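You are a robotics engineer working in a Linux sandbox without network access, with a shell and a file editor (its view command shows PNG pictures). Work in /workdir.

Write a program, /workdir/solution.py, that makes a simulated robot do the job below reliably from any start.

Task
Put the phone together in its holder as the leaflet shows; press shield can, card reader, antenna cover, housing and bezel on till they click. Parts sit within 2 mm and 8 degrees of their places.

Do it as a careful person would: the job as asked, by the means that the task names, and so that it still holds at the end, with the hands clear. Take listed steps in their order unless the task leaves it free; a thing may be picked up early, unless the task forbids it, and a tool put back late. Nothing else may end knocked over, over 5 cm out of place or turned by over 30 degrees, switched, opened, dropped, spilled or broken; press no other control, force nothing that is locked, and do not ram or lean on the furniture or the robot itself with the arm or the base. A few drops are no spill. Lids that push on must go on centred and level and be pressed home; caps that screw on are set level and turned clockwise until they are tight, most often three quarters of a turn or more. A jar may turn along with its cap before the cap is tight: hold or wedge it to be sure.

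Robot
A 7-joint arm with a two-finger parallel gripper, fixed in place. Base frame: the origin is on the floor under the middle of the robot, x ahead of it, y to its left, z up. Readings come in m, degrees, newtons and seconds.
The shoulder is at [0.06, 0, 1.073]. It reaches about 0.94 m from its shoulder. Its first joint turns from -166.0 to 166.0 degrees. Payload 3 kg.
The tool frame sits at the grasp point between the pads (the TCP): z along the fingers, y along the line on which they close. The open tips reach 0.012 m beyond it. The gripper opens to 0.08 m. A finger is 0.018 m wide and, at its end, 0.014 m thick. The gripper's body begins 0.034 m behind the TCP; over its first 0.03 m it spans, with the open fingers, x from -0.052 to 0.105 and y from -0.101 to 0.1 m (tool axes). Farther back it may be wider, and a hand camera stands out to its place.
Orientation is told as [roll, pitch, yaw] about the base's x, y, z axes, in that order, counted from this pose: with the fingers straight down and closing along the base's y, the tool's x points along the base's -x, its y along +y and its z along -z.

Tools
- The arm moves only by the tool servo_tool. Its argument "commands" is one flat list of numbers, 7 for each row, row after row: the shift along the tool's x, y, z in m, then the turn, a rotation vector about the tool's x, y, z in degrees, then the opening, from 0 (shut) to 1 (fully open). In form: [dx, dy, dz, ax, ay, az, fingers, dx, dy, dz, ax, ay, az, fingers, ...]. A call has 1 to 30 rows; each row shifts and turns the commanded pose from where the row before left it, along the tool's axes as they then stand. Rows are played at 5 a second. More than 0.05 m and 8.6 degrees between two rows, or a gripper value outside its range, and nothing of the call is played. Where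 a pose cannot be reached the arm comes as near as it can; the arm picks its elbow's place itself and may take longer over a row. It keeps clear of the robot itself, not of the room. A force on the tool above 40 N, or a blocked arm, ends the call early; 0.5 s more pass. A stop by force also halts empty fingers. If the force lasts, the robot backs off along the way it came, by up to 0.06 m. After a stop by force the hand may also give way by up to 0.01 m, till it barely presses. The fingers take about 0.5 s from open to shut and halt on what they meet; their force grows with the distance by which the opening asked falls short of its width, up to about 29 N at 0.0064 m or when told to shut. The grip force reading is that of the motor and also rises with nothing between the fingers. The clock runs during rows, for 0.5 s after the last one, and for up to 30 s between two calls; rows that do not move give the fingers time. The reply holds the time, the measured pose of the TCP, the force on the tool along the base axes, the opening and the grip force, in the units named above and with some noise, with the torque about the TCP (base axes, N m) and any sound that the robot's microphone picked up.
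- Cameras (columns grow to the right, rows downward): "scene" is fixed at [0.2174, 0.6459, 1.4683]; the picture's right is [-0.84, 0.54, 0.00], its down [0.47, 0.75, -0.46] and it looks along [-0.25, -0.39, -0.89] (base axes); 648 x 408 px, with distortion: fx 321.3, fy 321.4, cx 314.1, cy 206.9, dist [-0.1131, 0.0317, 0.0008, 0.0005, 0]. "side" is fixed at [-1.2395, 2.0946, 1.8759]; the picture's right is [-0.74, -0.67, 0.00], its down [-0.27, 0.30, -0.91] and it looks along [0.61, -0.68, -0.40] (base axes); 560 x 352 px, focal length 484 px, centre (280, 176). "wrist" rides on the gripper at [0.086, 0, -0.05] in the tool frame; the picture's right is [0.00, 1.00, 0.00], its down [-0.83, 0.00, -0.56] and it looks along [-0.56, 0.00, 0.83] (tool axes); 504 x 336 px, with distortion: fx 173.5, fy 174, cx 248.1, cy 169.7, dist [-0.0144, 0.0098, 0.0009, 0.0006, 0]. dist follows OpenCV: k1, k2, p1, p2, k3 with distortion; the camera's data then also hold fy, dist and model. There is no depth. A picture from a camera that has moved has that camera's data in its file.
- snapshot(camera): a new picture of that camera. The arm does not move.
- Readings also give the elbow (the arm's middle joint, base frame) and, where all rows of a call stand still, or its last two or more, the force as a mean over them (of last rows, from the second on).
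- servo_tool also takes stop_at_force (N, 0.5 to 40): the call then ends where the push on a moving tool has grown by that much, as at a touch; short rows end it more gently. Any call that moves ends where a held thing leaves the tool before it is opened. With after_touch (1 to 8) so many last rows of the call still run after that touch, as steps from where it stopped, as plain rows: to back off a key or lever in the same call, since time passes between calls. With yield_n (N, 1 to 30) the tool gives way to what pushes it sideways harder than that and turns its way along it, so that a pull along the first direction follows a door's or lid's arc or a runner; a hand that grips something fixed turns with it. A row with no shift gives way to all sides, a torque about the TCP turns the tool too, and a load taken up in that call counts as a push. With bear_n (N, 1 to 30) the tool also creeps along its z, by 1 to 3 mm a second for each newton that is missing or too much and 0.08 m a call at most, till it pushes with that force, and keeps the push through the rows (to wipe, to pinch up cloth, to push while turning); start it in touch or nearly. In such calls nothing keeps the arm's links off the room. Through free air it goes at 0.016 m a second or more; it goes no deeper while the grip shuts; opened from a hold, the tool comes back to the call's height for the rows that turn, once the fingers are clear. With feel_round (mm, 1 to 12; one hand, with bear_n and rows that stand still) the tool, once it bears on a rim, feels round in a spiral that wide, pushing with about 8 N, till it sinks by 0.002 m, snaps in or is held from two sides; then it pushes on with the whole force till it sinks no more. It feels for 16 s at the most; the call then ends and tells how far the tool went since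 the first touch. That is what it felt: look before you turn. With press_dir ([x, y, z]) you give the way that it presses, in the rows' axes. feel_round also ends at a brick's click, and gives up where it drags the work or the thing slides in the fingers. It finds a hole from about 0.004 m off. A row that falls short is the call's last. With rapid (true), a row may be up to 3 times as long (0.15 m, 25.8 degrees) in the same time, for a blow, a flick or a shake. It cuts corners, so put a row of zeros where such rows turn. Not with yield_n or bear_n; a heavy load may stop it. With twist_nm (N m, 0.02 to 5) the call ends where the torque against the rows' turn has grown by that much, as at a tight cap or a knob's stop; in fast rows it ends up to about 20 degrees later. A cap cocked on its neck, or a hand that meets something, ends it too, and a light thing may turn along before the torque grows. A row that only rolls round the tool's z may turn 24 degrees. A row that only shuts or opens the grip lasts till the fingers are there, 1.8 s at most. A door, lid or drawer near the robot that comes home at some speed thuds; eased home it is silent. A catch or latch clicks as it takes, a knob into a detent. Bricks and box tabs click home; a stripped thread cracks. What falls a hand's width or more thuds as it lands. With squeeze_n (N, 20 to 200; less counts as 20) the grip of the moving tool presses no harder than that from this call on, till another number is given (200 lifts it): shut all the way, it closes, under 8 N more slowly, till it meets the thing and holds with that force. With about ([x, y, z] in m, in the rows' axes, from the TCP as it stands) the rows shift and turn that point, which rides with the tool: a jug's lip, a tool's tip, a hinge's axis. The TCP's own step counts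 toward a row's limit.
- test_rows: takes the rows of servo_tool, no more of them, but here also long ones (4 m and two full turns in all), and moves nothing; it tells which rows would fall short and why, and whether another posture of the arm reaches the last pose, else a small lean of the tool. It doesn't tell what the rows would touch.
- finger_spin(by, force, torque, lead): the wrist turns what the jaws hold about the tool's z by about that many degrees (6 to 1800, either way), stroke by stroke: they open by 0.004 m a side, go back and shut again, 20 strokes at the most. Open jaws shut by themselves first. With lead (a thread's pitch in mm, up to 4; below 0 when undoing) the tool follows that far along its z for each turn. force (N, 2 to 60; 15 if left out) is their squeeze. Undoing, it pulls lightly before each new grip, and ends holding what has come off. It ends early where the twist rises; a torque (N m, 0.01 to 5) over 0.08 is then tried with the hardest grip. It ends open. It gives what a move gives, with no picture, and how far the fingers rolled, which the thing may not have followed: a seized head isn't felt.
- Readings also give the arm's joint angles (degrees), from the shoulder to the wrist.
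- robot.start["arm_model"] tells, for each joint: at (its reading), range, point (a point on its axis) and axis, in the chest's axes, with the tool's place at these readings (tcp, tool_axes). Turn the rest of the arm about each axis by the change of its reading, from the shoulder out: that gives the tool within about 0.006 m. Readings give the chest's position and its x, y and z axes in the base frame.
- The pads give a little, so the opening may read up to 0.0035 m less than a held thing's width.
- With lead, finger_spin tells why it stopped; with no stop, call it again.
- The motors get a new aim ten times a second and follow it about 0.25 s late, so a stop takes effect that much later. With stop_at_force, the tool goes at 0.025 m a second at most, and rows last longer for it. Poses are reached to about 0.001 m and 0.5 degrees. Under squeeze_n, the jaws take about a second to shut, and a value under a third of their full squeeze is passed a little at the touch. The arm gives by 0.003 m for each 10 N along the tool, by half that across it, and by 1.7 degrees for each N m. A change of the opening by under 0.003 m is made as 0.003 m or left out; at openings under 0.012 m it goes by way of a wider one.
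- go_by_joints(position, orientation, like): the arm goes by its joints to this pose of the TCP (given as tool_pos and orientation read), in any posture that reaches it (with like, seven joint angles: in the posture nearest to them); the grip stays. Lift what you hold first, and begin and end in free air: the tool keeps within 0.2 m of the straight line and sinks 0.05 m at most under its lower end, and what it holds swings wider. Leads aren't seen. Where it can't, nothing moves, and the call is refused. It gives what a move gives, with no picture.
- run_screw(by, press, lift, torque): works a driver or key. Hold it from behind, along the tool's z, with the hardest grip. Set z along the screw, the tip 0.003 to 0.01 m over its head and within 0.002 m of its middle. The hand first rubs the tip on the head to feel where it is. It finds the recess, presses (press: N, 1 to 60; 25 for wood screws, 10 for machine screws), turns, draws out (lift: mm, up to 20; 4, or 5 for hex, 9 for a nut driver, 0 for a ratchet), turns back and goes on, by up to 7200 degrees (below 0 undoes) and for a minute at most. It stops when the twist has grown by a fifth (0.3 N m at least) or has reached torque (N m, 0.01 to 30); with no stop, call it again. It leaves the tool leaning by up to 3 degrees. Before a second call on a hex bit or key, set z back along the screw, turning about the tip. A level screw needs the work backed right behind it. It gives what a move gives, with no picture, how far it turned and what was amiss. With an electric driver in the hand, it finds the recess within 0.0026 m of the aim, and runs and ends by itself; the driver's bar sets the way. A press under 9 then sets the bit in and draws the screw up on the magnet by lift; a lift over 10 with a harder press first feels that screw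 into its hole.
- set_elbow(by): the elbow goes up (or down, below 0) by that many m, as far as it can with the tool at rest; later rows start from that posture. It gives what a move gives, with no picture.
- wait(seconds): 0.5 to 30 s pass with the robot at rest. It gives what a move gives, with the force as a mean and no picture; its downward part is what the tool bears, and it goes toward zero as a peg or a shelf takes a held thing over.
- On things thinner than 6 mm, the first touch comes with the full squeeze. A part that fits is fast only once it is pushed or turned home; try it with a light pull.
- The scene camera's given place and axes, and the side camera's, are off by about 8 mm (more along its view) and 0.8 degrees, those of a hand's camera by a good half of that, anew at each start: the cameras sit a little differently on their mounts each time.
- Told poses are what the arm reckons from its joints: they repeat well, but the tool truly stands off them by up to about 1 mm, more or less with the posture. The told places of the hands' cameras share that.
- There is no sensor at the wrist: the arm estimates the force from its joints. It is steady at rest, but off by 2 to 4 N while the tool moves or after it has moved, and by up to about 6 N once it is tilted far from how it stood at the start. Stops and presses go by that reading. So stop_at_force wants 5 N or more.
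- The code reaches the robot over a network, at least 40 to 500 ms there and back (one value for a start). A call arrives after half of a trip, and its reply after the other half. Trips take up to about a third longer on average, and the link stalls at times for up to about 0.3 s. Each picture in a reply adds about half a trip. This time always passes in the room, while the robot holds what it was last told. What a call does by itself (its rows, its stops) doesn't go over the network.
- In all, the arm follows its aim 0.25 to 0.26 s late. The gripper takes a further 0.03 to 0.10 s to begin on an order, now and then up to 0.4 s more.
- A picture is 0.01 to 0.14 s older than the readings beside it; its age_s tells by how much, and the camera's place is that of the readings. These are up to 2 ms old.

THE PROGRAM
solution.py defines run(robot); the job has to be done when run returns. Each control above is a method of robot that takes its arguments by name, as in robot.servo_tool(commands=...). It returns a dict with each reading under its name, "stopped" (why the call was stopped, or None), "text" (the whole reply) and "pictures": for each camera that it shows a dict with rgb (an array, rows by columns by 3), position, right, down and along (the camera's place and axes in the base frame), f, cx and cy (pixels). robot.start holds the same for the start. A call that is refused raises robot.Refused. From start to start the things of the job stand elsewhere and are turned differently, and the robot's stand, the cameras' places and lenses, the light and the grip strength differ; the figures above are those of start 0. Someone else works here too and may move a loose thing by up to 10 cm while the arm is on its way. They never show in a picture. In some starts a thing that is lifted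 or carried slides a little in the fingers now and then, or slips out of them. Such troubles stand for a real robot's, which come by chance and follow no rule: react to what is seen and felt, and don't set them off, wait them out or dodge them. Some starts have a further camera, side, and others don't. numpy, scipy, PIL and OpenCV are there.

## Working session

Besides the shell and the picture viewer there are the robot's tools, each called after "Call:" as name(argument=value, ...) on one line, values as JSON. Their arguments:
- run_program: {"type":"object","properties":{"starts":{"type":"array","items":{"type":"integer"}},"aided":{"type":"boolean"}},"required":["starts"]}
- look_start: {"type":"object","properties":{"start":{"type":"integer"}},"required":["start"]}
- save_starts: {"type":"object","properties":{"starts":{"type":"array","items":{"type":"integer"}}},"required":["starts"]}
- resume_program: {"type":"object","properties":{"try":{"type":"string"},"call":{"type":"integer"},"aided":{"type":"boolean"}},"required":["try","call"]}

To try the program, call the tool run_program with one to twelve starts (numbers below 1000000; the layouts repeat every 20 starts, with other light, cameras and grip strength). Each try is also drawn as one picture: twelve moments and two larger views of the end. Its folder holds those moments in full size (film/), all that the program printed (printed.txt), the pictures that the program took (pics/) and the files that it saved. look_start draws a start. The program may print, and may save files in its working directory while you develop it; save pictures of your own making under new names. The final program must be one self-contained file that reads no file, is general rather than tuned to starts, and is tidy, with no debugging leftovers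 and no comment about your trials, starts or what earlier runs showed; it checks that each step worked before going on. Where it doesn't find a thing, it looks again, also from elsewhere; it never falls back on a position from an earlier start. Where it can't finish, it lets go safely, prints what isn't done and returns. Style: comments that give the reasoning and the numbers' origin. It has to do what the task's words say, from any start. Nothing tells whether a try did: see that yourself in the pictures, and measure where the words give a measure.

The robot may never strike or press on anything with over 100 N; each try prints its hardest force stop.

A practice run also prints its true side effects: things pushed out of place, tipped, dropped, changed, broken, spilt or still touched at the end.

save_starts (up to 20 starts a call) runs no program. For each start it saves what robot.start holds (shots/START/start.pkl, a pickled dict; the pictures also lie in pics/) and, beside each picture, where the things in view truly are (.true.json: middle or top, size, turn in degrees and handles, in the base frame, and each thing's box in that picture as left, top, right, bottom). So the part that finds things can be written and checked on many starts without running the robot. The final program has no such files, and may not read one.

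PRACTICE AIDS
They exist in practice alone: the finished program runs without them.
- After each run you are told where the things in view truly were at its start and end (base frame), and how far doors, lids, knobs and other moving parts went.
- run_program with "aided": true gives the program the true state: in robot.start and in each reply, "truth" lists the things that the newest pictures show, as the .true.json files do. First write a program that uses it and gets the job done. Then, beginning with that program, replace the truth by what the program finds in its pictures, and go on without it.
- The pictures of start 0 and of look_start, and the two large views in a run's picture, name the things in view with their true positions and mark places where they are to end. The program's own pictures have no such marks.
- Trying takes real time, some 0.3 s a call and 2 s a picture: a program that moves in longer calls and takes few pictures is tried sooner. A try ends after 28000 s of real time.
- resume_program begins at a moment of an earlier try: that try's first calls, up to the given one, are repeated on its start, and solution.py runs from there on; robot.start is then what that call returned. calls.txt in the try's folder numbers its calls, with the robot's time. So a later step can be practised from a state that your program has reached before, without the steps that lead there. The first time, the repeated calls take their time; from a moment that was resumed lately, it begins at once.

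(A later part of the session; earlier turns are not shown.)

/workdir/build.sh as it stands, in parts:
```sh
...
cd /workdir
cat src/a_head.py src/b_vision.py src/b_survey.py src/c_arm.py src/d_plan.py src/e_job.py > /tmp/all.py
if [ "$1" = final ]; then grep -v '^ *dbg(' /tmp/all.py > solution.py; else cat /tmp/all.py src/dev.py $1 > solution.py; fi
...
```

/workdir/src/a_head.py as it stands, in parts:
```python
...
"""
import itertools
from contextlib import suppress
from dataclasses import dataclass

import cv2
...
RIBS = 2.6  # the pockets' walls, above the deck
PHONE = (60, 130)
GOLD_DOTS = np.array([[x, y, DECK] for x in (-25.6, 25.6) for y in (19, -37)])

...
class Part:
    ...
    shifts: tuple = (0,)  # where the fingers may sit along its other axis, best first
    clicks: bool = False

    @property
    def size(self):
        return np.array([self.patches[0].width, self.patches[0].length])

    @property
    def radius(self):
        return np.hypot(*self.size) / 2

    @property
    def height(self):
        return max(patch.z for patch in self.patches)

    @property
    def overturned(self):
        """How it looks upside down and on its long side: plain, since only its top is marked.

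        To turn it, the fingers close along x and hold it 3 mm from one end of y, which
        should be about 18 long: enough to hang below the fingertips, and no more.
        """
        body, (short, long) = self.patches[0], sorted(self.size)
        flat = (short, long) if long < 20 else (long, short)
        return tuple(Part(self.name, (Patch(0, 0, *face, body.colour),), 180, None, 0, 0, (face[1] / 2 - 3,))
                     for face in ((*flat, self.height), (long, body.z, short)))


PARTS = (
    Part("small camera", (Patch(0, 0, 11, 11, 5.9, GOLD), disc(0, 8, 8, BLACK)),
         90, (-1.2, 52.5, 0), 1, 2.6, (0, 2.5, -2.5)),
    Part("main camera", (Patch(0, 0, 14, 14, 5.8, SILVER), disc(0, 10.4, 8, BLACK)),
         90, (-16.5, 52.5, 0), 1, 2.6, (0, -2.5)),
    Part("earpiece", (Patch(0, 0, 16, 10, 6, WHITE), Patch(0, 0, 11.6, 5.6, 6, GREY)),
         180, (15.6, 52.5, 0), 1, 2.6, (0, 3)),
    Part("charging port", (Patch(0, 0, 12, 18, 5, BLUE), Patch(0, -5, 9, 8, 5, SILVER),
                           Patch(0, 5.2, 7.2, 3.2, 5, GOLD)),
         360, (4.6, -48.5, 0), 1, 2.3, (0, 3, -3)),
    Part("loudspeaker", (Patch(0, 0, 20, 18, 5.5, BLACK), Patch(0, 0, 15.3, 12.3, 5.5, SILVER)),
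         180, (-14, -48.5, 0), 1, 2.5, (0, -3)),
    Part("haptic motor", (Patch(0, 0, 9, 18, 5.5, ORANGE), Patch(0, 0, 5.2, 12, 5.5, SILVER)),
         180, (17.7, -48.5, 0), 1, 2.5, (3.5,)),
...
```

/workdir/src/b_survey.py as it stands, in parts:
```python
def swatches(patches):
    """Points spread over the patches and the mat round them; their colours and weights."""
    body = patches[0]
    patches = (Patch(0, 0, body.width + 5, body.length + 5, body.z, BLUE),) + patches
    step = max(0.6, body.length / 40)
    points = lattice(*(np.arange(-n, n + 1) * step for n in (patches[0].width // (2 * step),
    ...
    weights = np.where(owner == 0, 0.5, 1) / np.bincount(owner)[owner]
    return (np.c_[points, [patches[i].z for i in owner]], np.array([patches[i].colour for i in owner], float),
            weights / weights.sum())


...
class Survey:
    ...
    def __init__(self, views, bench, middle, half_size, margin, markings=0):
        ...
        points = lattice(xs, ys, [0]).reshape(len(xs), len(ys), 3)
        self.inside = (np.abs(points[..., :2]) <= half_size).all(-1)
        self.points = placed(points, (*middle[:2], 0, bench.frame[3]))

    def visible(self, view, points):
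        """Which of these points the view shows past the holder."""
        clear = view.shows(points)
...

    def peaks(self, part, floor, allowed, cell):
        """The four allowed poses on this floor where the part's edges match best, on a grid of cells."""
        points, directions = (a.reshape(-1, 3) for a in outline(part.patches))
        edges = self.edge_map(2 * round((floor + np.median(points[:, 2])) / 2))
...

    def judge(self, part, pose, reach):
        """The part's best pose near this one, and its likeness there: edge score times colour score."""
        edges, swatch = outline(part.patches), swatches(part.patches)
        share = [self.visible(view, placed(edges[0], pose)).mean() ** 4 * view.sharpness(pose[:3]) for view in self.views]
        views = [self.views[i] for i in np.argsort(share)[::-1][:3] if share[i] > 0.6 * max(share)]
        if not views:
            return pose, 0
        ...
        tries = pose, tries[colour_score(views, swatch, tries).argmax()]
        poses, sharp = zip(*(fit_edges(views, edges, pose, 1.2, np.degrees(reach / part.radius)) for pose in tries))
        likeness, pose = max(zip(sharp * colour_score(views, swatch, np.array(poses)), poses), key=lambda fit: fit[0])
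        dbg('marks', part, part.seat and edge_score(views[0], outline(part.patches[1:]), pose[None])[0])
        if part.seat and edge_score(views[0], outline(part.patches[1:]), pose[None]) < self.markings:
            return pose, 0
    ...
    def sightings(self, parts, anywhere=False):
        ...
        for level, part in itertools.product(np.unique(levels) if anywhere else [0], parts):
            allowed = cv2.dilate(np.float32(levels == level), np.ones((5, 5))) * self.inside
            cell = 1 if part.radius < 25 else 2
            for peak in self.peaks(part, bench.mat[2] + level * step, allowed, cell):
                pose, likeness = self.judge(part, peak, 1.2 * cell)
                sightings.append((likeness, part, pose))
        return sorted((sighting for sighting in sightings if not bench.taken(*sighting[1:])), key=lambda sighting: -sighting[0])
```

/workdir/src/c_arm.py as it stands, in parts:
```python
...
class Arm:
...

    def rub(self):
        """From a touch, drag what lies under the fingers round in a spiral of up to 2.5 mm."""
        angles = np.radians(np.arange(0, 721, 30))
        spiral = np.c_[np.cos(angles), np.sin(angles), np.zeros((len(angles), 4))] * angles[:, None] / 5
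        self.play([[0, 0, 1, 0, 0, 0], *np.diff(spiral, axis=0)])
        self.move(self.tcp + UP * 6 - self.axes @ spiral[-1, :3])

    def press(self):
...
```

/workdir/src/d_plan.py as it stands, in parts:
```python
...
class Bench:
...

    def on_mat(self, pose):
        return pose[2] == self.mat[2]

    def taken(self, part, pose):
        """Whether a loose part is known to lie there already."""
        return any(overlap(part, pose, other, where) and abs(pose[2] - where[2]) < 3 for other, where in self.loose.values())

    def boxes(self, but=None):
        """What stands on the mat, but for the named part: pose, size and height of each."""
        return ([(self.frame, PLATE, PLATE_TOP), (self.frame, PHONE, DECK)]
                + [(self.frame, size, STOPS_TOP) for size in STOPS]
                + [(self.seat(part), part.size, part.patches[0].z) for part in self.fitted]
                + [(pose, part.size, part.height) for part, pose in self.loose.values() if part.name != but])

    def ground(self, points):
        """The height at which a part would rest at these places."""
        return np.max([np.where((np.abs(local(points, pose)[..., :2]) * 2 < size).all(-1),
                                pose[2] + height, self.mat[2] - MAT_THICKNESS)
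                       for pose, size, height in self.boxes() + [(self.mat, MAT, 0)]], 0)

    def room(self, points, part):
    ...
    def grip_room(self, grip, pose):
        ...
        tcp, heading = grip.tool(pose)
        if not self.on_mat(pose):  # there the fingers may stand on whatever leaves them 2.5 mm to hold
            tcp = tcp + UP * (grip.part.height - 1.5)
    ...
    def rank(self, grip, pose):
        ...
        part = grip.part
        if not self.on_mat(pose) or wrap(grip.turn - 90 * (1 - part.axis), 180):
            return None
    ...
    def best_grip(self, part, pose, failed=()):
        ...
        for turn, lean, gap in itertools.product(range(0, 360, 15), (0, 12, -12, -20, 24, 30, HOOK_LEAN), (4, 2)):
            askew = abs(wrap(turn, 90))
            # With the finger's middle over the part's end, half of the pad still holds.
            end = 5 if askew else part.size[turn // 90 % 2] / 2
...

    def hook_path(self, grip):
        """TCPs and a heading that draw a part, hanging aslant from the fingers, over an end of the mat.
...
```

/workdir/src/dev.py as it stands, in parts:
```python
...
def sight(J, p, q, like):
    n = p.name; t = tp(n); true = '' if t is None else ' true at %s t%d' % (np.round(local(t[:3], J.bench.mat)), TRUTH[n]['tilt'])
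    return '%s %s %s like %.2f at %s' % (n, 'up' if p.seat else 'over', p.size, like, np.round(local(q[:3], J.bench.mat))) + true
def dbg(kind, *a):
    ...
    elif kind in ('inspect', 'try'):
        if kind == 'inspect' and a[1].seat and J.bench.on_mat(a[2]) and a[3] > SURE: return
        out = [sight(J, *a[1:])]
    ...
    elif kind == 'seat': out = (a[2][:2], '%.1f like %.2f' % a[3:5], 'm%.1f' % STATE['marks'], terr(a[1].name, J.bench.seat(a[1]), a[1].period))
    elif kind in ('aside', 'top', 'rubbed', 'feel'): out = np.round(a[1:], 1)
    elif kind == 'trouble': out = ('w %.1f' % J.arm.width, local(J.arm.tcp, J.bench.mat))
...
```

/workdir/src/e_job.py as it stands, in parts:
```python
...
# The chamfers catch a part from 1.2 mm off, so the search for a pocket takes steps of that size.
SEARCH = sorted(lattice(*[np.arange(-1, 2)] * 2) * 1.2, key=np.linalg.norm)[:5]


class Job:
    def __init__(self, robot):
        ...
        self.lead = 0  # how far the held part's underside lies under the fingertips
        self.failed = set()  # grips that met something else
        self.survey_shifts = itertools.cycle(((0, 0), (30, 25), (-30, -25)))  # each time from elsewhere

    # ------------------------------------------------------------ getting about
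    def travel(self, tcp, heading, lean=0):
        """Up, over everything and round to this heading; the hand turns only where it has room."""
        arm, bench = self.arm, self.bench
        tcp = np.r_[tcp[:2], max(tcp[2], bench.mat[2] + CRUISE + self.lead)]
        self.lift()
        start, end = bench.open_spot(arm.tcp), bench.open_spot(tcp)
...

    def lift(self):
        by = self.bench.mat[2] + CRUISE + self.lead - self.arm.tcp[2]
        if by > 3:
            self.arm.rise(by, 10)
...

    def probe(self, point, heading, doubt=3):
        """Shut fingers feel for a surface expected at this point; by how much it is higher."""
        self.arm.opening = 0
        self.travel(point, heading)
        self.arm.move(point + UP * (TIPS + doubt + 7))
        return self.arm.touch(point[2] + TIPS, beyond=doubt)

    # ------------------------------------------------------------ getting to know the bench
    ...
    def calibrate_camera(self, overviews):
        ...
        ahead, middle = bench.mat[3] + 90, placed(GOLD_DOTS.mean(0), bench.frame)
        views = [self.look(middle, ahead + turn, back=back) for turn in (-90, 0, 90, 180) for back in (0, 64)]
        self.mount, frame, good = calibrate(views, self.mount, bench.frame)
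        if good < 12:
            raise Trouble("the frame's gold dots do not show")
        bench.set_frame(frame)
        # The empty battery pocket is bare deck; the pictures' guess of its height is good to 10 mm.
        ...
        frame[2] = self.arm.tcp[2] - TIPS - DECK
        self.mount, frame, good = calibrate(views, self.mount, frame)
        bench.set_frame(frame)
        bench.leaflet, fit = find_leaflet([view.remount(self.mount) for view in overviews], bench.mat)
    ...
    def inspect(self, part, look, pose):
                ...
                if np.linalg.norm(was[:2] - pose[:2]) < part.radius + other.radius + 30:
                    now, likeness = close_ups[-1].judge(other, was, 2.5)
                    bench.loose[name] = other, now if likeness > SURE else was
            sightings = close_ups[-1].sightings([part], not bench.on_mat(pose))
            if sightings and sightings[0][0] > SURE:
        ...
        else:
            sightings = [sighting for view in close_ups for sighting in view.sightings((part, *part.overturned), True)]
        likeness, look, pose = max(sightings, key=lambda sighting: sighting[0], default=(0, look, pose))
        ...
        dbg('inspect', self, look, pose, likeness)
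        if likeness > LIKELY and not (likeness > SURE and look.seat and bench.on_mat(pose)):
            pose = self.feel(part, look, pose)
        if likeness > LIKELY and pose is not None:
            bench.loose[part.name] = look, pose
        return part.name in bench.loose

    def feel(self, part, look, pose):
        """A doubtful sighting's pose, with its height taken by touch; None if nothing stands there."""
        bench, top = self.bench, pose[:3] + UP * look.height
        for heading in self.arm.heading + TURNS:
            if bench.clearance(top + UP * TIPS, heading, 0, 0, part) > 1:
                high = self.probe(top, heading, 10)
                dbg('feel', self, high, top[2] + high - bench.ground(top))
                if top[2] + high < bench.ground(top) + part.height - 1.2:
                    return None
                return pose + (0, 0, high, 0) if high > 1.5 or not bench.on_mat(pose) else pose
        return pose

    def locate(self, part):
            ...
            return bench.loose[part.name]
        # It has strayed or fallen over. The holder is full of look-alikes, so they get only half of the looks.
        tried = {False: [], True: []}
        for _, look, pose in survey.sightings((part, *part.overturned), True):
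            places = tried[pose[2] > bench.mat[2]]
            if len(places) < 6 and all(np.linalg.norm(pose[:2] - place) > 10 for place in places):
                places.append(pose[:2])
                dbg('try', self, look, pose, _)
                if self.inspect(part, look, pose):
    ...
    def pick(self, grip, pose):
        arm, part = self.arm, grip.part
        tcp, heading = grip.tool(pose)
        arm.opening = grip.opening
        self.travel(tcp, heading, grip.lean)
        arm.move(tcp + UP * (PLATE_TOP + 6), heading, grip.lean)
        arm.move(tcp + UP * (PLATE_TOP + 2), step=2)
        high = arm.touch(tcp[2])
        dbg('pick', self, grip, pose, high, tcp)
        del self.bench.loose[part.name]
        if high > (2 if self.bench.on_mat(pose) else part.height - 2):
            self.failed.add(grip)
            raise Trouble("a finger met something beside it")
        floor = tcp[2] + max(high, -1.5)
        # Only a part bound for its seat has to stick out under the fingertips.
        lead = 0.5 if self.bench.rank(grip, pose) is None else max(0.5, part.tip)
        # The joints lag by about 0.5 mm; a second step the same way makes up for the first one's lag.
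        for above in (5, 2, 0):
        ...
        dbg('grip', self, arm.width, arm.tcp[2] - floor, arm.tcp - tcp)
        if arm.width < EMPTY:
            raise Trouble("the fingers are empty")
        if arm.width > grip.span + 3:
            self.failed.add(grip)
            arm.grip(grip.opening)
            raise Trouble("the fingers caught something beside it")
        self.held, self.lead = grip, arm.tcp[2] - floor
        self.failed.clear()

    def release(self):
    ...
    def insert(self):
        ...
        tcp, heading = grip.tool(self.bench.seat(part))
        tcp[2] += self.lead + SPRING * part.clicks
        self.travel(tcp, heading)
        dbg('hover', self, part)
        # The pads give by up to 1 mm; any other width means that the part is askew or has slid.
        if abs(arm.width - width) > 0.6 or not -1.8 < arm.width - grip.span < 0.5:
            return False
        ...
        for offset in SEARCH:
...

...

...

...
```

```bash
cd /workdir; cp -r src src_023; python - <<'E'
from sub import sub
sub('a_head.py',
('from dataclasses import dataclass\n','from dataclasses import dataclass, replace\nfrom functools import cached_property\n'),
('''PHONE = (60, 130)
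''','''GUIDES = (((25.8, -48.5, DECK), (-25.8, -48.5, DECK)), (3.5, 12), 8.4)  # the antenna cover's: places, size, height
PHONE = (60, 130)
'''),
('''    clicks: bool = False

    @property
    def size(self):
        return np.array([self.patches[0].width, self.patches[0].length])

    @property
    def radius(self):
        return np.hypot(*self.size) / 2

    @property
    def height(self):
        return max(patch.z for patch in self.patches)

    @property
    def overturned(self):
        """How it looks upside down and on its long side: plain, since only its top is marked.

        To turn it, the fingers close along x and hold it 3 mm from one end of y, which
        should be about 18 long: enough to hang below the fingertips, and no more.
        """
        body, (short, long) = self.patches[0], sorted(self.size)
        flat = (short, long) if long < 20 else (long, short)
        return tuple(Part(self.name, (Patch(0, 0, *face, body.colour),), 180, None, 0, 0, (face[1] / 2 - 3,))
                     for face in ((*flat, self.height), (long, body.z, short)))
''','''    clicks: bool = False
    tilt: float = 0  # about its axis, while it leans on some edge

    @cached_property
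    def tilted(self):
        """The tilt as a matrix, and the part's extent along its own axes."""
        return (Rotation.from_euler("xy"[self.axis], self.tilt, degrees=True).as_matrix(),
                np.array([self.patches[0].width, self.patches[0].length, max(patch.z for patch in self.patches)]))

    @cached_property
    def size(self):
        return np.abs(self.tilted[0][:2]) @ self.tilted[1]

    @cached_property
    def height(self):
        return np.abs(self.tilted[0][2]) @ self.tilted[1]

    @property
    def radius(self):
        return np.hypot(*self.size) / 2

    def as_it_lies(self, points):
        """Points of the level part, tilted about its middle and set down again."""
        turn, extent = self.tilted
        return (points - UP * extent[2] / 2) @ turn.T + UP * self.height / 2

    @property
    def looks(self):
        """The ways it can lie: upright, upside down, on its long side, or leaning.

        Only its top is marked. To turn it over, the fingers close along x and hold it 3 mm from
        one end of y, which should be about 18 long: enough to hang below the fingertips, and no more.
        """
        body, (short, long) = self.patches[0], sorted(self.size)
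        flat = (short, long) if long < 20 else (long, short)
        back, side = (Part(self.name, (Patch(0, 0, *face, body.colour),), 180, None, 0, 0, (face[1] / 2 - 3,))
                      for face in ((*flat, self.height), (long, body.z, short)))
        # A level look still matches at a tilt of 20 degrees, and past 60 a part topples.
        return (self, back, side, *(replace(look, period=360, axis=way % 2, tilt=tilt * (1 if way < 2 else -1))
                                    for look in (self, back) for way in range(look.period // 90) for tilt in (30, 50)))
'''))
sub('b_survey.py',
('''def swatches(patches):
    """Points spread over the patches and the mat round them; their colours and weights."""
    body = patches[0]
    patches = (Patch(0, 0, body.width + 5, body.length + 5, body.z, BLUE),) + patches
''','''def edges_of(part, first=0):
    """The outline of the part's patches, from this one on, as the part lies."""
    points, directions = outline(part.patches[first:])
    return part.as_it_lies(points), directions @ part.tilted[0].T


def swatches(part):
    """Points spread over the part's patches and the mat round them; their colours and weights."""
    body = part.patches[0]
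    patches = (Patch(0, 0, body.width + 5, body.length + 5, body.z, BLUE),) + part.patches
'''),
('''    return (np.c_[points, [patches[i].z for i in owner]], np.array([patches[i].colour for i in owner], float),
            weights / weights.sum())
''','''    return (part.as_it_lies(np.c_[points, [patches[i].z for i in owner]]),
            np.array([patches[i].colour for i in owner], float), weights / weights.sum())
'''),
('for a in outline(part.patches))','for a in edges_of(part))'),
('def judge(self, part, pose, reach):','def judge(self, part, pose):'),
('edges, swatch = outline(part.patches), swatches(part.patches)','edges, swatch = edges_of(part), swatches(part)'),
('np.degrees(reach / part.radius)','np.degrees(2.5 / part.radius)'),
("""part.seat and edge_score(views[0], outline(part.patches[1:]), pose[None])[0])""","""part.seat and edge_score(views[0], edges_of(part, 1), pose[None])[0])"""),
("""if part.seat and edge_score(views[0], outline(part.patches[1:]), pose[None]) <""","""if part.seat and edge_score(views[0], edges_of(part, 1), pose[None]) <"""),
('''            allowed = cv2.dilate(np.float32(levels == level), np.ones((5, 5))) * self.inside
            cell = 1 if part.radius < 25 else 2
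            for peak in self.peaks(part, bench.mat[2] + level * step, allowed, cell):
                pose, likeness = self.judge(part, peak, 1.2 * cell)
''','''            near = np.ones((int(2 * part.radius) if part.tilt else 5,) * 2)
            allowed = cv2.dilate(np.float32(levels == level), near) * self.inside
            if part.tilt:  # it needs something higher to lean on
                allowed *= cv2.dilate(np.float32(levels > level), near)
            for peak in self.peaks(part, bench.mat[2] + level * step, allowed):
                pose, likeness = self.judge(part, peak)
'''),
('''    def peaks(self, part, floor, allowed, cell):
        """The four allowed poses on this floor where the part's edges match best, on a grid of cells."""
''','''    def peaks(self, part, floor, allowed):
        """The few allowed poses on this floor where the part's edges match best."""
        if not allowed.any():
            return
        cell = 1 if part.radius < 25 else 2
'''),
('''        self.inside = (np.abs(points[..., :2]) <= half_size).all(-1)
        self.points = placed(points, (*middle[:2], 0, bench.frame[3]))
''','''        self.points = placed(points, (*middle[:2], 0, bench.frame[3]))
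        self.inside = (np.abs(points[..., :2]) <= half_size).all(-1)
        self.inside &= bench.leaflet_gap(self.points + UP * bench.mat[2]) > -15
'''))
sub('d_plan.py',
('''    def on_mat(self, pose):
        return pose[2] == self.mat[2]
''','''    def on_mat(self, part, pose):
        """Whether it lies flat on the bare mat."""
        return pose[2] == self.mat[2] and not part.tilt
'''),
('''        return ([(self.frame, PLATE, PLATE_TOP), (self.frame, PHONE, DECK)]
                + [(self.frame, size, STOPS_TOP) for size in STOPS]
                + [(self.seat(part), part.size, part.patches[0].z) for part in self.fitted]
                + [(pose, part.size, part.height) for part, pose in self.loose.values() if part.name != but])

    def ground(self, points):
        """The height at which a part would rest at these places."""
        return np.max([np.where((np.abs(local(points, pose)[..., :2]) * 2 < size).all(-1),
                                pose[2] + height, self.mat[2] - MAT_THICKNESS)
                       for pose, size, height in self.boxes() + [(self.mat, MAT, 0)]], 0)
''','''        fixed = [((0, 0, 0), PLATE, PLATE_TOP), ((0, 0, 0), PHONE, DECK + RIBS)]
        fixed += [((0, 0, 0), size, STOPS_TOP) for size in STOPS] + [(place, *GUIDES[1:]) for place in GUIDES[0]]
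        # Only a part's first marking can stand higher than its body.
        fixed += [(np.add(part.seat, (patch.x, patch.y, DECK)), (patch.width, patch.length), patch.z)
                  for part in self.fitted for patch in part.patches[:2]]
        return ([(np.r_[placed(place, self.frame), self.frame[3]], size, height) for place, size, height in fixed]
                + [(pose, part.size, part.height) for part, pose in self.loose.values() if part.name != but])

    def ground(self, points, but=None):
        """The top of what stands at these places, but for the named part."""
        return np.max([np.where((np.abs(local(points, pose)[..., :2]) * 2 < size).all(-1),
                                pose[2] + height, self.mat[2] - MAT_THICKNESS)
                       for pose, size, height in self.boxes(but) + [(self.mat, MAT, 0)]], 0)

    def under_fingers(self, tcp, heading, part, span=0, opening=0):
        """The highest thing, other than the part, under the fingertips as they close from the opening to the span."""
        swept = lattice(np.linspace(-9.5, 9.5, 8), np.linspace(span / 2, opening / 2 + 14.5, 10), [0])
        return self.ground(tcp + np.r_[swept, -swept] @ spin(heading).T, part.name).max()
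'''),
('if not self.on_mat(pose):  # there','if not self.on_mat(grip.part, pose):  # there'),
('if not self.on_mat(pose) or wrap','if not self.on_mat(part, pose) or wrap'),
('''            askew = abs(wrap(turn, 90))
''','''            # Of a leaning part's sides, only those across its axis still stand upright.
            askew = abs(wrap(turn - 90 * (1 - part.axis), 180 if part.tilt else 90))
'''))
E
cat > t13.py <<'E'
"""t13.py RUN firstview count [fitted]: offline survey on a run's pictures"""
import sys,time
from zoom import *
exec(''.join(open(f'src/{f}.py').read() for f in('b_survey','c_arm','d_plan')))
np.set_printoptions(suppress=True,linewidth=200,precision=1)
S,V,fr,leaf=loadrun(sys.argv[1]); a=int(sys.argv[2])-1; V=V[a:a+int(sys.argv[3])]; T=S[a+len(V)-1]['truth']
B=Bench(None,fr); B.leaflet=leaf; B.fitted=list(PARTS[:int(sys.argv[4])]) if len(sys.argv)>4 else []; parts=[p for p in PARTS if p not in B.fitted]
L={}
def dbg(*a): pass
t0=time.time(); U=Survey(V,B,fr,(310,170),10)
for _ in range(2):
    for l,p,q in U.sightings([p for p in parts if p.name not in B.loose]):
        if l>.5 and p.name not in B.loose and not B.taken(p,q): B.loose[p.name]=p,q; L[p.name]=l
print(round(time.time()-t0),'s',np.sort(list(L.values())))
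for p in parts:
    t=T[p.name]; c=np.array(t['centre'])*1000
    if p.name in B.loose:
        l,q=B.loose[p.name]
        if np.hypot(*(c-q[:3])[:2])<2.5 and not t['tilt']: continue
        print(p.name,local(q[:3],fr),round(L[p.name],2)); del B.loose[p.name]
    print(p.name,'true',local(c,fr),t['tilt']); tried={False:[],True:[]}
    for l,look,q in U.sightings(p.looks,True):
        places=tried[q[2]>fr[2]]
        if len(places)<4 and all(np.linalg.norm(q[:2]-x)>10 for x in places): places.append(q[:2]); print('   ',bool(look.seat),look.tilt,look.size,local(q[:3],fr),round(l,2))
print(round(time.time()-t0),'s')
E
export OMP_NUM_THREADS=1; timeout 280 python t13.py 023_start109 31 14 2 > /tmp/o1 2>&1 & timeout 280 python t13.py 023_start100 102 14 10; wait; cat /tmp/o1
```

```text
17 s [1.8 2.2]
pouch battery true [-54.2  16.8  17.8] 38
    True 50 [48.  39.2] [48.1  4.2 31.5] 1.21
    True 0 [48. 52.] [ -3.  -70.8  28. ] 0.75
    True 50 [48.  39.2] [ -5.3 -67.2   0. ] 0.61
    True 0 [48. 52.] [-49.9  17.1  17.5] 0.59
    True 0 [48. 52.] [-15.8 -69.7  17.5] 0.57
    False 0 [52.   7.5] [-116.5  127.1   -7. ] 0.42
    False 0 [52.   7.5] [148.4 126.7  -7. ] 0.37
    False 0 [52.   7.5] [ 190.8 -112.     0. ] 0.34
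247 s
28 s [0.5 1.  1.3 1.4 1.4 1.6 1.7 1.7 1.8 1.9 2.2]
earpiece [ 201.3 -103.7    0. ] 0.53
earpiece true [ -7.5 122.4   1.5] 47
    False 50 [11. 16.] [58.6 37.7  7. ] 1.22
    False 30 [10.  16.9] [ 35.6 -37.   28. ] 0.98
    False 50 [11. 16.] [ 20.7 -48.4  28. ] 0.94
    False 0 [16.  6.] [-180.7   14.6   14. ] 0.89
    True 50 [14.9 10. ] [ 183. -111.   -7.] 0.81
    False 0 [10. 16.] [261.6 172.7  -7. ] 0.77
    False 0 [16.  6.] [175.1 156.1  -7. ] 0.75
    False 50 [11. 16.] [ 204.9 -110.6   -7. ] 0.58
191 s
```

```bash
cd /workdir; cat > t15.py <<'E'
import sys,time
from zoom import *
exec(''.join(open(f'src/{f}.py').read() for f in('b_survey','c_arm','d_plan')))
np.set_printoptions(suppress=True,linewidth=200,precision=1)
def dbg(*a): pass
ims=[];lab=[]
def show(U,look,q,tag):
    e=edges_of(look)[0]
    share=[U.visible(v,placed(e,q)).mean()**4*v.sharpness(q[:3]) for v in U.views]
    for i in np.argsort(share)[::-1][:3]:
        v=U.views[i]; px=v.project(placed(e,q)).reshape(-1,2); c=px.mean(0); h=max(25,np.ptp(px,axis=0).max()*.8); s=100/h
        im=cv2.warpAffine(np.uint8(np.clip(v.rgb*1.3,0,255))[...,::-1].copy(),np.array([[s,0,100-s*c[0]],[0,s,100-s*c[1]]]),(200,200),flags=cv2.INTER_CUBIC)
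        for p in (px-c)*s+100: cv2.circle(im,(int(p[0]),int(p[1])),0,(0,0,255))
        ims.append(im); lab.append(f'{tag} v{i} {share[i]:.1f}')
for run,a,name,n,spots in (('023_start109',31,'earpiece',2,[(-7.5,122,-7),(-7.5,122,0),(58.6,37.7,7),(35.6,-37,28)]),('023_start100',102,'pouch battery',10,[(-54,17,0),(48,4,31.5)])):
    S,V,fr,leaf=loadrun(run); V=V[a-1:a+13]; B=Bench(None,fr); B.leaflet=leaf; B.fitted=list(PARTS[:n]); p=[p for p in PARTS if p.name==name][0]
    for x,y,z in spots:
        U=Survey(V,B,placed((x,y,0),fr),(5,5),p.radius+5); res=[]
        for look in p.looks:
            for pk in U.peaks(look,fr[2]+z,np.float32(U.inside)):
                q,l=U.judge(look,pk); res.append((l,look,q))
        res.sort(key=lambda r:-r[0]); l,look,q=res[0]; print(name,(x,y,z),[(round(l,2),bool(k.seat),k.axis,k.tilt) for l,k,q in res[:3]],local(q[:3],fr)); show(U,look,q,'%.2f'%l)
sheet(ims,6,'v/a.png',1,lab)
E
OMP_NUM_THREADS=1 timeout 500 python t15.py
```

```text
earpiece (-7.5, 122, -7) [(np.float64(1.31), True, 1, 50), (np.float64(0.95), True, 1, 30), (np.float64(0.7), False, 0, 0)] [ -7.9 122.6  -7. ]
earpiece (-7.5, 122, 0) [(np.float64(0.9), False, 0, 50), (np.float64(0.88), False, 0, 50), (np.float64(0.85), False, 0, 50)] [ -8.3 122.9   0. ]
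earpiece (58.6, 37.7, 7) [(np.float64(1.22), False, 1, 50), (np.float64(0.89), False, 0, 0), (np.float64(0.8), False, 1, 50)] [58.7 37.7  7. ]
earpiece (35.6, -37, 28) [(np.float64(0.98), False, 0, 30), (np.float64(0.9), False, 0, 50), (np.float64(0.89), False, 0, 30)] [ 35.6 -37.1  28. ]
pouch battery (-54, 17, 0) [(np.float64(1.08), True, 1, -50), (np.float64(1.04), True, 1, -50), (np.float64(0.78), True, 1, 50)] [-55.   16.8   0. ]
pouch battery (48, 4, 31.5) [(np.float64(1.2), True, 0, 50), (np.float64(0.72), True, 0, -30), (np.float64(0.28), False, 1, 30)] [48.1  4.3 31.5]
```

View /workdir/v/a.png

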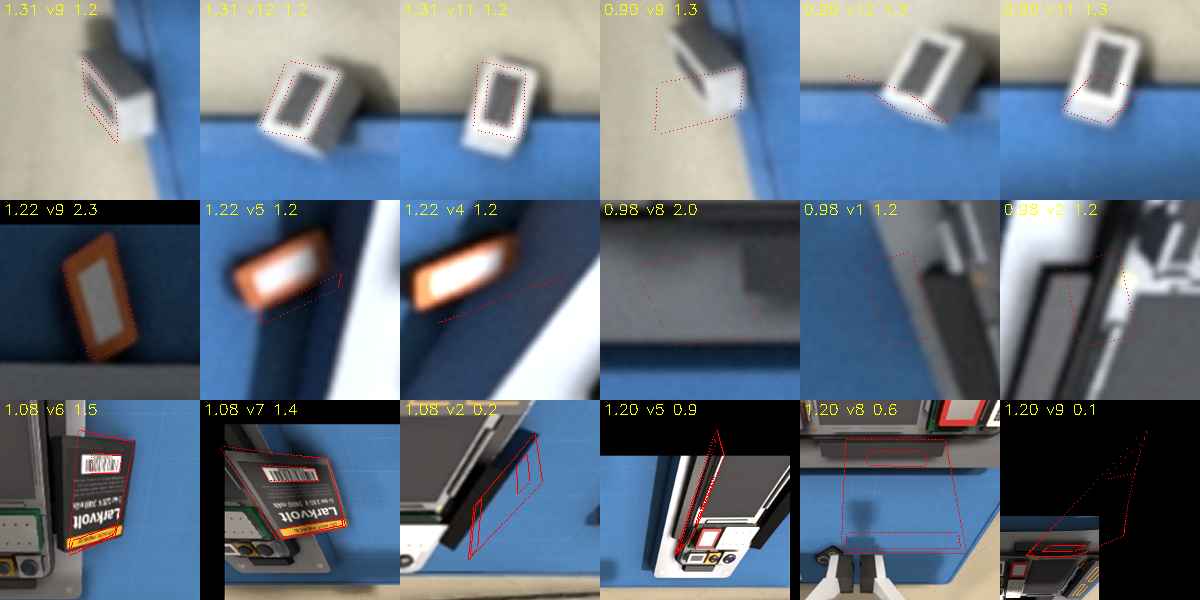

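```bash
cd /workdir; python - <<'E'
from sub import sub
sub('b_survey.py',
('''        share = [self.visible(view, placed(edges[0], pose)).mean() ** 4 * view.sharpness(pose[:3]) for view in self.views]
        views = [self.views[i] for i in np.argsort(share)[::-1][:3] if share[i] > 0.6 * max(share)]
''','''        share = [self.share(view, part, edges[0], pose) for view in self.views]
        views = [self.views[i] for i in np.argsort(share)[::-1][:3] if share[i] > 0.45 * max(share)]
'''),
('''    def judge(self, part, pose):''','''    def share(self, view, part, points, pose):
        """How well the view shows the part's top. Seen from under 20 degrees, that would match any line."""
        eye = local(view.position, pose) - UP * part.height
        facing = eye @ part.tilted[0][:, 2] > 0.35 * np.linalg.norm(eye)
        return facing * self.visible(view, placed(points, pose)).mean() ** 4 * view.sharpness(pose[:3])

    def judge(self, part, pose):'''))
E
sed -i 's/U.sightings(p.looks,True)/U.sightings(p.looks[:3],True)/; s/len(places)<4/len(places)<7/' t13.py; grep -n "survey" runs/020_start9/log.txt | cut -c1-100 | head -3
export OMP_NUM_THREADS=1; timeout 280 python t13.py 023_start109 31 14 2 > /tmp/o1 2>&1 & timeout 280 python t13.py 023_start100 102 14 10; wait; cat /tmp/o1
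```

```text
4:  96  50 p22 survey missing ['earpiece'] low []
23: 343 166 p40 survey missing ['earpiece'] low []
26: 403 190 p52 survey missing ['earpiece'] low []
21 s [1.8 2.2]
pouch battery true [-54.2  16.8  17.8] 38
    True 0 [48. 52.] [ -3.  -70.8  28. ] 0.75
    True 0 [48. 52.] [-49.9  17.1  17.5] 0.59
    True 0 [48. 52.] [-15.8 -69.7  17.5] 0.57
    True 0 [48. 52.] [  9.5 -65.5  24.5] 0.55
    False 0 [52.   7.5] [-29.4  47.7  28. ] 0.54
    True 0 [48. 52.] [  5.4 -37.   35. ] 0.5
    False 0 [52.   7.5] [-37.9   5.6  24.5] 0.47
    False 0 [52.   7.5] [-116.5  127.1   -7. ] 0.42
    False 0 [52.   7.5] [148.4 126.7  -7. ] 0.37
    False 0 [52.   7.5] [ 190.8 -112.     0. ] 0.34
    False 0 [52.   7.5] [-174.3  126.3   -7. ] 0.27
    True 0 [48. 52.] [-104.6  147.8   -7. ] 0.25
    False 0 [52. 48.] [-190.7   99.1    0. ] 0.25
    True 0 [48. 52.] [-81.5 144.   -7. ] 0.25
103 s
40 s [0.5 1.  1.3 1.4 1.4 1.6 1.7 1.7 1.8 1.9 2.2]
earpiece [ 201.3 -103.7    0. ] 0.53
earpiece true [ -7.5 122.4   1.5] 47
    False 0 [10. 16.] [193.1 -57.6   7. ] 0.85
    False 0 [10. 16.] [261.6 172.7  -7. ] 0.77
    False 0 [16.  6.] [175.1 156.1  -7. ] 0.75
    False 0 [10. 16.] [-10.  -84.2  17.5] 0.68
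    False 0 [16.  6.] [ -96.2 -112.4    3.5] 0.63
    False 0 [10. 16.] [-23.6  49.   31.5] 0.6
    False 0 [16.  6.] [-135.4   79.2    7. ] 0.59
    False 0 [10. 16.] [190.3  35.4   3.5] 0.58
    False 0 [16.  6.] [  4.  -73.5  24.5] 0.54
    True 0 [16. 10.] [ 201.3 -103.7    0. ] 0.53
    True 0 [16. 10.] [ -6.1 122.5  -7. ] 0.45
    False 0 [16.  6.] [-168.7 -122.3    0. ] 0.23
    False 0 [16.  6.] [ 185.8 -130.1   -7. ] 0.06
    False 0 [10. 16.] [-206.8 -121.     0. ] 0.04
95 s
```

```bash
cd /workdir; python - <<'E'
from sub import sub
sub('b_survey.py',
('''                sightings.append((likeness, part, pose))
''','''                # Of two looks that fit about as well, the level one is the likelier.
                sightings.append((likeness * (0.85 if part.tilt else 1), part, pose))
'''))
sub('d_plan.py',
('''        return any(overlap(part, pose, other, where) and abs(pose[2] - where[2]) < 3 for other, where in self.loose.values())
''','''        return any(overlap(part, pose, other, where) and (part.tilt or abs(pose[2] - where[2]) < 3)
                   for other, where in self.loose.values())

    def in_place(self, part, pose):
        """Whether this pose is the part's place, within the task's limits and what a picture may be off."""
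        seat = self.seat(part)
        return np.linalg.norm(pose[:2] - seat[:2]) < 2.5 and abs(wrap(pose[3] - seat[3], part.period)) < 8

    def covers(self, part, other):
        return part.clicks and overlap(part, self.seat(part), other, self.seat(other))

    def uncovered(self):
        """The fitted parts that just lie in their pockets, with nothing over them yet."""
        return [part for part in self.fitted if not any(self.covers(other, part) for other in self.fitted)]
'''),
('''    def hook_path(self, grip):''','''    def onto(self, part, pose):
        """TCP, heading and lean with shut fingers on the part's top; None where they have no room."""
        for lean, shift, turn in itertools.product((0, 24, HOOK_LEAN), (0, 5, -5, 9, -9), TURNS):
            tcp, heading = Grip(part, self.arm.heading + turn - pose[3], shift, lean, 0).tool(pose)
            if self.clearance(tcp + UP * part.height, heading, lean, 0, part) > 1:
                return tcp + UP * part.height, heading, lean
        return None

    def way_out(self, part, pose, tcp, heading, lean):
        """The shift that slides the part, with these fingers on it, to where it has the most room; or None."""
        width, length = part.size / 2
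        sides, merits = placed(rim(-width, width, -length, length, 2, 4), pose), {}
        for distance, turn in itertools.product((12, 24, 36, 48), TURNS):
            shift = spin(self.mat[3] + turn)[:, 0] * distance
            gaps = [self.room(sides + share * shift, part).min() for share in np.linspace(0, 1, 5)]
            if (min(gaps) > min(gaps[0], 2) - 0.5
                    and self.ground(sides + shift, part.name).min() >= min(pose[2], self.mat[2])
                    and all(self.clearance(tcp + share * shift, heading, lean, 0, part) > 0.5 for share in (0.3, 0.6, 1))):
                # A finger and its gaps need 22 mm; with that much, shorter is better.
                cramped = np.linalg.norm(self.open_spot(tcp + shift) - tcp - shift)
                merits[tuple(shift)] = min(gaps[-1], 22) - distance / 8 - cramped / 4
        return np.array(max(merits, key=merits.get)) if merits else None

    def hook_path(self, grip):'''))
sub('c_arm.py',
('''    def rub(self):
        """From a touch, drag what lies under the fingers round in a spiral of up to 2.5 mm."""
        angles = np.radians(np.arange(0, 721, 30))
        spiral = np.c_[np.cos(angles), np.sin(angles), np.zeros((len(angles), 4))] * angles[:, None] / 5
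        self.play([[0, 0, 1, 0, 0, 0], *np.diff(spiral, axis=0)])
        self.move(self.tcp + UP * 6 - self.axes @ spiral[-1, :3])
''','''    def drag(self, path):
        """From a touch, bear down 1 mm more (2 to 3 N) and slide what lies under the fingers along these offsets."""
        steps = np.diff([np.zeros(3), *(path - UP), path[-1] - UP], axis=0)
        self.play([[*step @ self.axes, 0, 0, 0] for step in steps])
        self.rise(7)
'''))
sub('e_job.py',
('''SEARCH = sorted(lattice(*[np.arange(-1, 2)] * 2) * 1.2, key=np.linalg.norm)[:5]
''','''SEARCH = sorted(lattice(*[np.arange(-1, 2)] * 2) * 1.2, key=np.linalg.norm)[:5]
SPIRAL = np.array([spin(angle)[:, 0] * angle / 288 for angle in range(0, 721, 30)])  # two turns, out to 2.5 mm
'''),
('''        self.failed = set()  # grips that met something else
''','''        self.failed = set()  # grips that met something else
        self.spill = None  # where the part slipped out of the fingers, till it is gripped again
        self.looked = []  # where it has been sought close up since then
        self.rejected = False  # it seems to lie in its place, but did not pass the check
'''),
('''        tcp = np.r_[tcp[:2], max(tcp[2], bench.mat[2] + CRUISE + self.lead)]
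''','''        tcp = np.r_[tcp[:2], max(tcp[2], self.cruise())]
'''),
('''    def lift(self):
        by = self.bench.mat[2] + CRUISE + self.lead - self.arm.tcp[2]
''','''    def cruise(self):
        """The TCP's height for getting about; a part that fell may stand up over the holder."""
        return self.bench.mat[2] + CRUISE + self.lead + (0 if self.spill is None else 15)

    def lift(self):
        by = self.cruise() - self.arm.tcp[2]
'''),
('''    def probe(self, point, heading, doubt=3):
        """Shut fingers feel for a surface expected at this point; by how much it is higher."""
        self.arm.opening = 0
        self.travel(point, heading)
        self.arm.move(point + UP * (TIPS + doubt + 7))
        return self.arm.touch(point[2] + TIPS, beyond=doubt)
''','''    def probe(self, tcp, heading, lean=0, doubt=3):
        """Shut fingers feel for a surface that they should meet at this TCP; by how much it is higher."""
        self.arm.opening = 0
        self.travel(tcp, heading, lean)
        self.arm.move(tcp + UP * (min(doubt, 10) + 7))
        return self.arm.touch(tcp[2], beyond=doubt)
'''),
('''        views = [self.look(middle, ahead + turn, back=back) for turn in (-90, 0, 90, 180) for back in (0, 64)]
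        self.mount, frame, good = calibrate(views, self.mount, bench.frame)
        if good < 12:
            raise Trouble("the frame's gold dots do not show")
''','''        views = []
        for turns in ((-90, 0, 90, 180), (135, 45, -45)):
            views += [self.look(middle, ahead + turn, back=back) for turn in turns for back in (0, 64)]
            # The dots also settle which way round the frame lies.
            mount, frame, good = max((calibrate(views, self.mount, bench.frame + (0, 0, 0, turn)) for turn in (0, 180)),
                                     key=lambda fit: fit[2])
            if good >= 12:
                break
        else:
            raise Trouble("the frame's gold dots do not show")
        middle = placed(GOLD_DOTS.mean(0), frame)
'''),
('''        self.mount, frame, good = calibrate(views, self.mount, frame)
''','''        self.mount, frame, good = calibrate(views, mount, frame)
'''),
('close_ups[-1].judge(other, was, 2.5)','close_ups[-1].judge(other, was)'),
('''sightings([part], not bench.on_mat(pose))''','''sightings([part], not bench.on_mat(look, pose))'''),
('''view.sightings((part, *part.overturned), True)]''','''view.sightings(part.looks, True)]'''),
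('''        if likeness > LIKELY and not (likeness > SURE and look.seat and bench.on_mat(pose)):
            pose = self.feel(part, look, pose)
        if likeness > LIKELY and pose is not None:
            bench.loose[part.name] = look, pose
        return part.name in bench.loose

    def feel(self, part, look, pose):
        """A doubtful sighting's pose, with its height taken by touch; None if nothing stands there."""
        bench, top = self.bench, pose[:3] + UP * look.height
        for heading in self.arm.heading + TURNS:
            if bench.clearance(top + UP * TIPS, heading, 0, 0, part) > 1:
                high = self.probe(top, heading, 10)
                dbg('feel', self, high, top[2] + high - bench.ground(top))
                if top[2] + high < bench.ground(top) + part.height - 1.2:
                    return None
                return pose + (0, 0, high, 0) if high > 1.5 or not bench.on_mat(pose) else pose
        return pose
''','''        # A touch tells a part from a print or a shadow, and gives its height; a leaning one would only slide off.
        real = likeness > SURE and (look.seat or look.tilt)
        way = likeness > LIKELY and not look.tilt and not (real and bench.on_mat(look, pose)) and bench.onto(look, pose)
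        if way:
            high = self.probe(*way, doubt=look.height + 5)
            real = pose[2] + look.height + high > bench.under_fingers(*way[:2], part) + 0.9
            dbg('feel', self, high, pose[2] + look.height + high - bench.under_fingers(*way[:2], part))
            if high > 1.5 or not bench.on_mat(look, pose):
                pose = pose + (0, 0, high, 0)
        if real:
            bench.loose[part.name] = look, pose
        return real
'''),
('''        # It has strayed or fallen over. The holder is full of look-alikes, so they get only half of the looks.
        tried = {False: [], True: []}
        for _, look, pose in survey.sightings((part, *part.overturned), True):
            places = tried[pose[2] > bench.mat[2]]
            if len(places) < 6 and all(np.linalg.norm(pose[:2] - place) > 10 for place in places):
                places.append(pose[:2])
''','''
        def promise(sighting):
            """A part lands near where it fell, and a place that led nowhere before is less likely."""
            likeness, _, pose = sighting
            fell_here = self.spill is not None and np.linalg.norm(pose[:2] - self.spill[:2]) < part.radius + 45
            return likeness + 0.5 * fell_here - 0.2 * sum(np.linalg.norm(pose[:2] - place) < 10 for place in self.looked)

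        # It has strayed or fallen over. The holder is full of look-alikes, so they get only half of the looks.
        tried = {False: [], True: []}
        for _, look, pose in sorted(survey.sightings(part.looks[:3], True), key=promise, reverse=True):
            places = tried[pose[2] > bench.mat[2]]
            if len(places) < 6 and all(np.linalg.norm(pose[:2] - place) > 10 for place in places):
                places.append(pose[:2])
                self.looked.append(pose[:2])
'''),
('''        arm, part = self.arm, grip.part
        tcp, heading = grip.tool(pose)
        arm.opening = grip.opening
        self.travel(tcp, heading, grip.lean)
        arm.move(tcp + UP * (PLATE_TOP + 6), heading, grip.lean)
        arm.move(tcp + UP * (PLATE_TOP + 2), step=2)
        high = arm.touch(tcp[2])
        dbg('pick', self, grip, pose, high, tcp)
        del self.bench.loose[part.name]
        if high > (2 if self.bench.on_mat(pose) else part.height - 2):
            self.failed.add(grip)
            raise Trouble("a finger met something beside it")
        floor = tcp[2] + max(high, -1.5)
        # Only a part bound for its seat has to stick out under the fingertips.
        lead = 0.5 if self.bench.rank(grip, pose) is None else max(0.5, part.tip)
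''','''        arm, bench, part = self.arm, self.bench, grip.part
        tcp, heading = grip.tool(pose)
        on_mat = bench.on_mat(part, pose)
        # Off the mat, the fingertips must not sink into a pocket, or they would close on its ribs.
        lowest = -1.5 if on_mat else max(0, bench.under_fingers(tcp, heading, part, grip.span, grip.opening) - pose[2])
        arm.opening = grip.opening
        self.travel(tcp, heading, grip.lean)
        arm.move(tcp + UP * (max(PLATE_TOP, part.height) + 6), heading, grip.lean)
        arm.move(arm.tcp - UP * 4, step=2)
        high = max(lowest, arm.touch(tcp[2] + max(0, lowest), beyond=2) + max(0, lowest))
        dbg('pick', self, grip, pose, high, tcp)
        del bench.loose[part.name]
        if high > (2 if on_mat else part.height - 1.5):
            self.failed.add(grip)
            raise Trouble("a finger met something beside it")
        floor = tcp[2] + high
        # Only a part bound for its seat has to stick out under the fingertips.
        lead = 0.5 if bench.rank(grip, pose) is None else max(0.5, part.tip)
'''),
('''        if arm.width < EMPTY:
            raise Trouble("the fingers are empty")
''','''        if arm.width < EMPTY:
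            if not on_mat:
                self.failed.add(grip)
            raise Trouble("the fingers are empty")
'''),
('''        self.held, self.lead = grip, arm.tcp[2] - floor
        self.failed.clear()
''','''        self.held, self.lead = grip, arm.tcp[2] - (floor if on_mat else tcp[2])
        self.failed, self.spill, self.looked, self.rejected = set(), None, [], False
'''),
('''        tcp[2] += self.lead + SPRING * part.clicks
        self.travel(tcp, heading)
''','''        tcp[2] += self.lead + SPRING * part.clicks
        # Where the fingertips land first, on the ribs or on a later part, it has to drop the rest of the way.
        short = max(0, self.bench.under_fingers(tcp, heading, part, grip.span + 2, grip.span) + TIPS - tcp[2])
        tcp[2] += short
        self.travel(tcp, heading)
'''),
('''        # A thin part is still on its way down when the fingertips land on the ribs.
        seated = SEATED if part.clicks else max(SEATED, RIBS + 0.5 - self.lead)
''',''),
('if seated < high < CHAMFER and not','if SEATED < high < CHAMFER - short and not'),
('if high < max(seated, CHAMFER) or','if high < max(SEATED, CHAMFER - short) or'),
)
s=open('src/e_job.py').read()
a=s.index('    def bring(self, part):'); b=s.index('    def run(self):')
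s=s[:a]+'''    def bring(self, part):
        """One go at taking the part to its place; False where it only got into a better position."""
        bench = self.bench
        look, pose = self.locate(part)
        if look == part and bench.in_place(part, pose) and not self.rejected:  # it fell in by itself
            del bench.loose[part.name]
            return True
        plan = bench.best_grip(look, pose, self.failed)
        if plan is None:
            self.slide_clear(look, pose)
            return False
        self.pick(*plan)
        suited = bench.rank(*plan) is not None
        if suited and not look.seat:
            self.turn_over()
        elif suited and self.insert():
            self.release()
            return True
        self.put_aside()
        # The frame is light, and a tug at it can shake parts out of their pockets.
        if pose[2] > bench.mat[2] or (suited and look.seat):
            self.check(bench.uncovered())
        return False

    def slide_clear(self, part, pose):
        """Where no grip has room, shut fingers on the part's top draw it into the open."""
        bench = self.bench
        self.failed.clear()
        del bench.loose[part.name]
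        way = bench.onto(part, pose)
        shift = way and bench.way_out(part, pose, *way)
        if shift is None:
            raise Trouble("the fingers have no room beside it")
        self.probe(*way, doubt=part.height if part.tilt else 3)
        self.arm.drag(np.linspace(0, shift, int(np.linalg.norm(shift) / 2)))
        dbg('slid', self, shift)
        bench.loose[part.name] = part, pose + (*shift, 0)

    # ------------------------------------------------------------ checking and pressing
    def shows_in_place(self, part):
        """Whether the part shows upright in its place, from one of two sides."""
        seat, heading = self.bench.seat(part), self.arm.heading
        for turn in (0, 90):
            pose, likeness = self.close_up(part, seat, heading + turn).judge(part, seat + (0, 0, SPRING * part.clicks, 0))
            dbg('seat', self, part, local(pose[:3], seat), pose[3] - seat[3], likeness)
            if likeness > LIKELY and self.bench.in_place(part, pose):
                return True
        return False

    def check(self, parts):
        """Those of these fitted parts that have left their places are due again."""
        for part in parts:
            if not self.shows_in_place(part):
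                self.bench.fitted.remove(part)
                self.bench.loose[part.name] = part, self.bench.seat(part)

    def secure(self, part):
        """Checks the part just put in, and presses it home if it is one that clicks; whether all is well.

        The pockets leave 0.5 mm of play, so a part at the right height is also in the right place.
        """
        arm, bench, heading = self.arm, self.bench, self.arm.heading
        if self.shows_in_place(part):
            # The fingers keep off the guides at the frame's sides, which are taller than some parts.
            x, y, z = part.seat
            tcp = placed((np.clip(x, -14.5, 14.5), y, DECK + z + part.height + SPRING * part.clicks + TIPS), bench.frame)
            high = self.probe(tcp, heading)
            dbg('top', self, high)
            if SEATED < high < RIBS + 1.5:  # it sits on a rib, and a little rubbing finds the pocket
                arm.drag(SPIRAL)
                high = self.probe(tcp, heading)
                dbg('rubbed', self, high)
            if not part.clicks and abs(high) < CHAMFER / 2:
                return True
            if part.clicks and abs(high) < CHAMFER:
                arm.press()
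        if not arm.snapped:
            bench.loose[part.name], self.rejected = (part, bench.seat(part)), True
        return arm.snapped

    def let_go(self):
        """Frees the hand after trouble: what it still holds goes on the mat, unless it has clicked in."""
        arm = self.arm
        if self.held:
            arm.grip(arm.opening)  # fingers that have just lost the part are still on their way
            if arm.width < EMPTY:
                self.held, self.lead, self.spill = None, 0, arm.tcp
            elif arm.snapped:
                self.release()
            else:
                self.put_aside()
        self.lift()

    def missing(self):
        return [part for part in PARTS if not self.bench or part not in self.bench.fitted]

    def assemble(self):
        """Always the first part that is not in. One that fell on its back may take six goes."""
        arm, bench, goes, current = self.arm, self.bench, Counter(), None
        while self.missing():
            part = self.missing()[0]
            goes[part] += 1
            if goes[part] > 24:
                raise Trouble(f"the {part.name} would not go in")
            try:
                self.let_go()
                if part != current:
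                    current, arm.snapped, self.spill = part, False, None
                    self.check([other for other in bench.uncovered() if bench.covers(part, other)])
                # What has clicked is home, and must not be pulled at again.
                elif arm.snapped or (self.bring(part) and (arm.snapped or self.secure(part))):
                    bench.fitted.append(part)
            except Trouble as trouble:
                print(f"{part.name}: {trouble}")
                dbg('trouble', self, part)
                goes[part] += 2

'''+s[b:]
s=s.replace('''            fitted = self.bench.fitted if self.bench else []
            print(f"Stopped: {trouble}. Not fitted:", ", ".join(part.name for part in PARTS if part not in fitted))
''','''            print(f"Stopped: {trouble}. Not fitted:", ", ".join(part.name for part in self.missing()))
''')
open('src/e_job.py','w').write(s)
sub('a_head.py',('import itertools\n','import itertools\nfrom collections import Counter\n'))
sub('dev.py',("J.bench.on_mat(a[2])","J.bench.on_mat(a[1],a[2])"),("('aside', 'top', 'rubbed', 'feel')","('aside', 'top', 'rubbed', 'feel', 'slid')"),
("return '%s %s %s like %.2f at %s' % (n, 'up' if p.seat else 'over', p.size,","return '%s %s%s %s like %.2f at %s' % (n, 'up' if p.seat else 'over', '/%d' % p.tilt if p.tilt else '', np.round(p.size),"))
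E
./build.sh; OMP_NUM_THREADS=1 timeout 500 python t8.py
```

```text
1433 solution.py
0 -18 1.9 
1 -27 0.9 
2 -21 1.4 
3 -10 2.5 
4 -6 1.4 earpiec D t0 s0 l0 g2 r1.9
5 -19 1.8 haptic  D t0 s-3.5 l0 g2 r2.4
6 -23 1.3 
7 -14 1.6 
8 -6 0.8 
9 -25 11.9 
10 -14 5.3 
11 -6 1.2 
12 -24 0.8 antenna D t0 s-5 l0 g2 r1.6
13 2 1.1 
14 -21 1.8 
15 -24 1.8 
16 -8 1.7 
17 -13 2.7 shield  D t0 s3 l0 g4 r1.9
18 -21 5.9 
19 -14 10.1 
```

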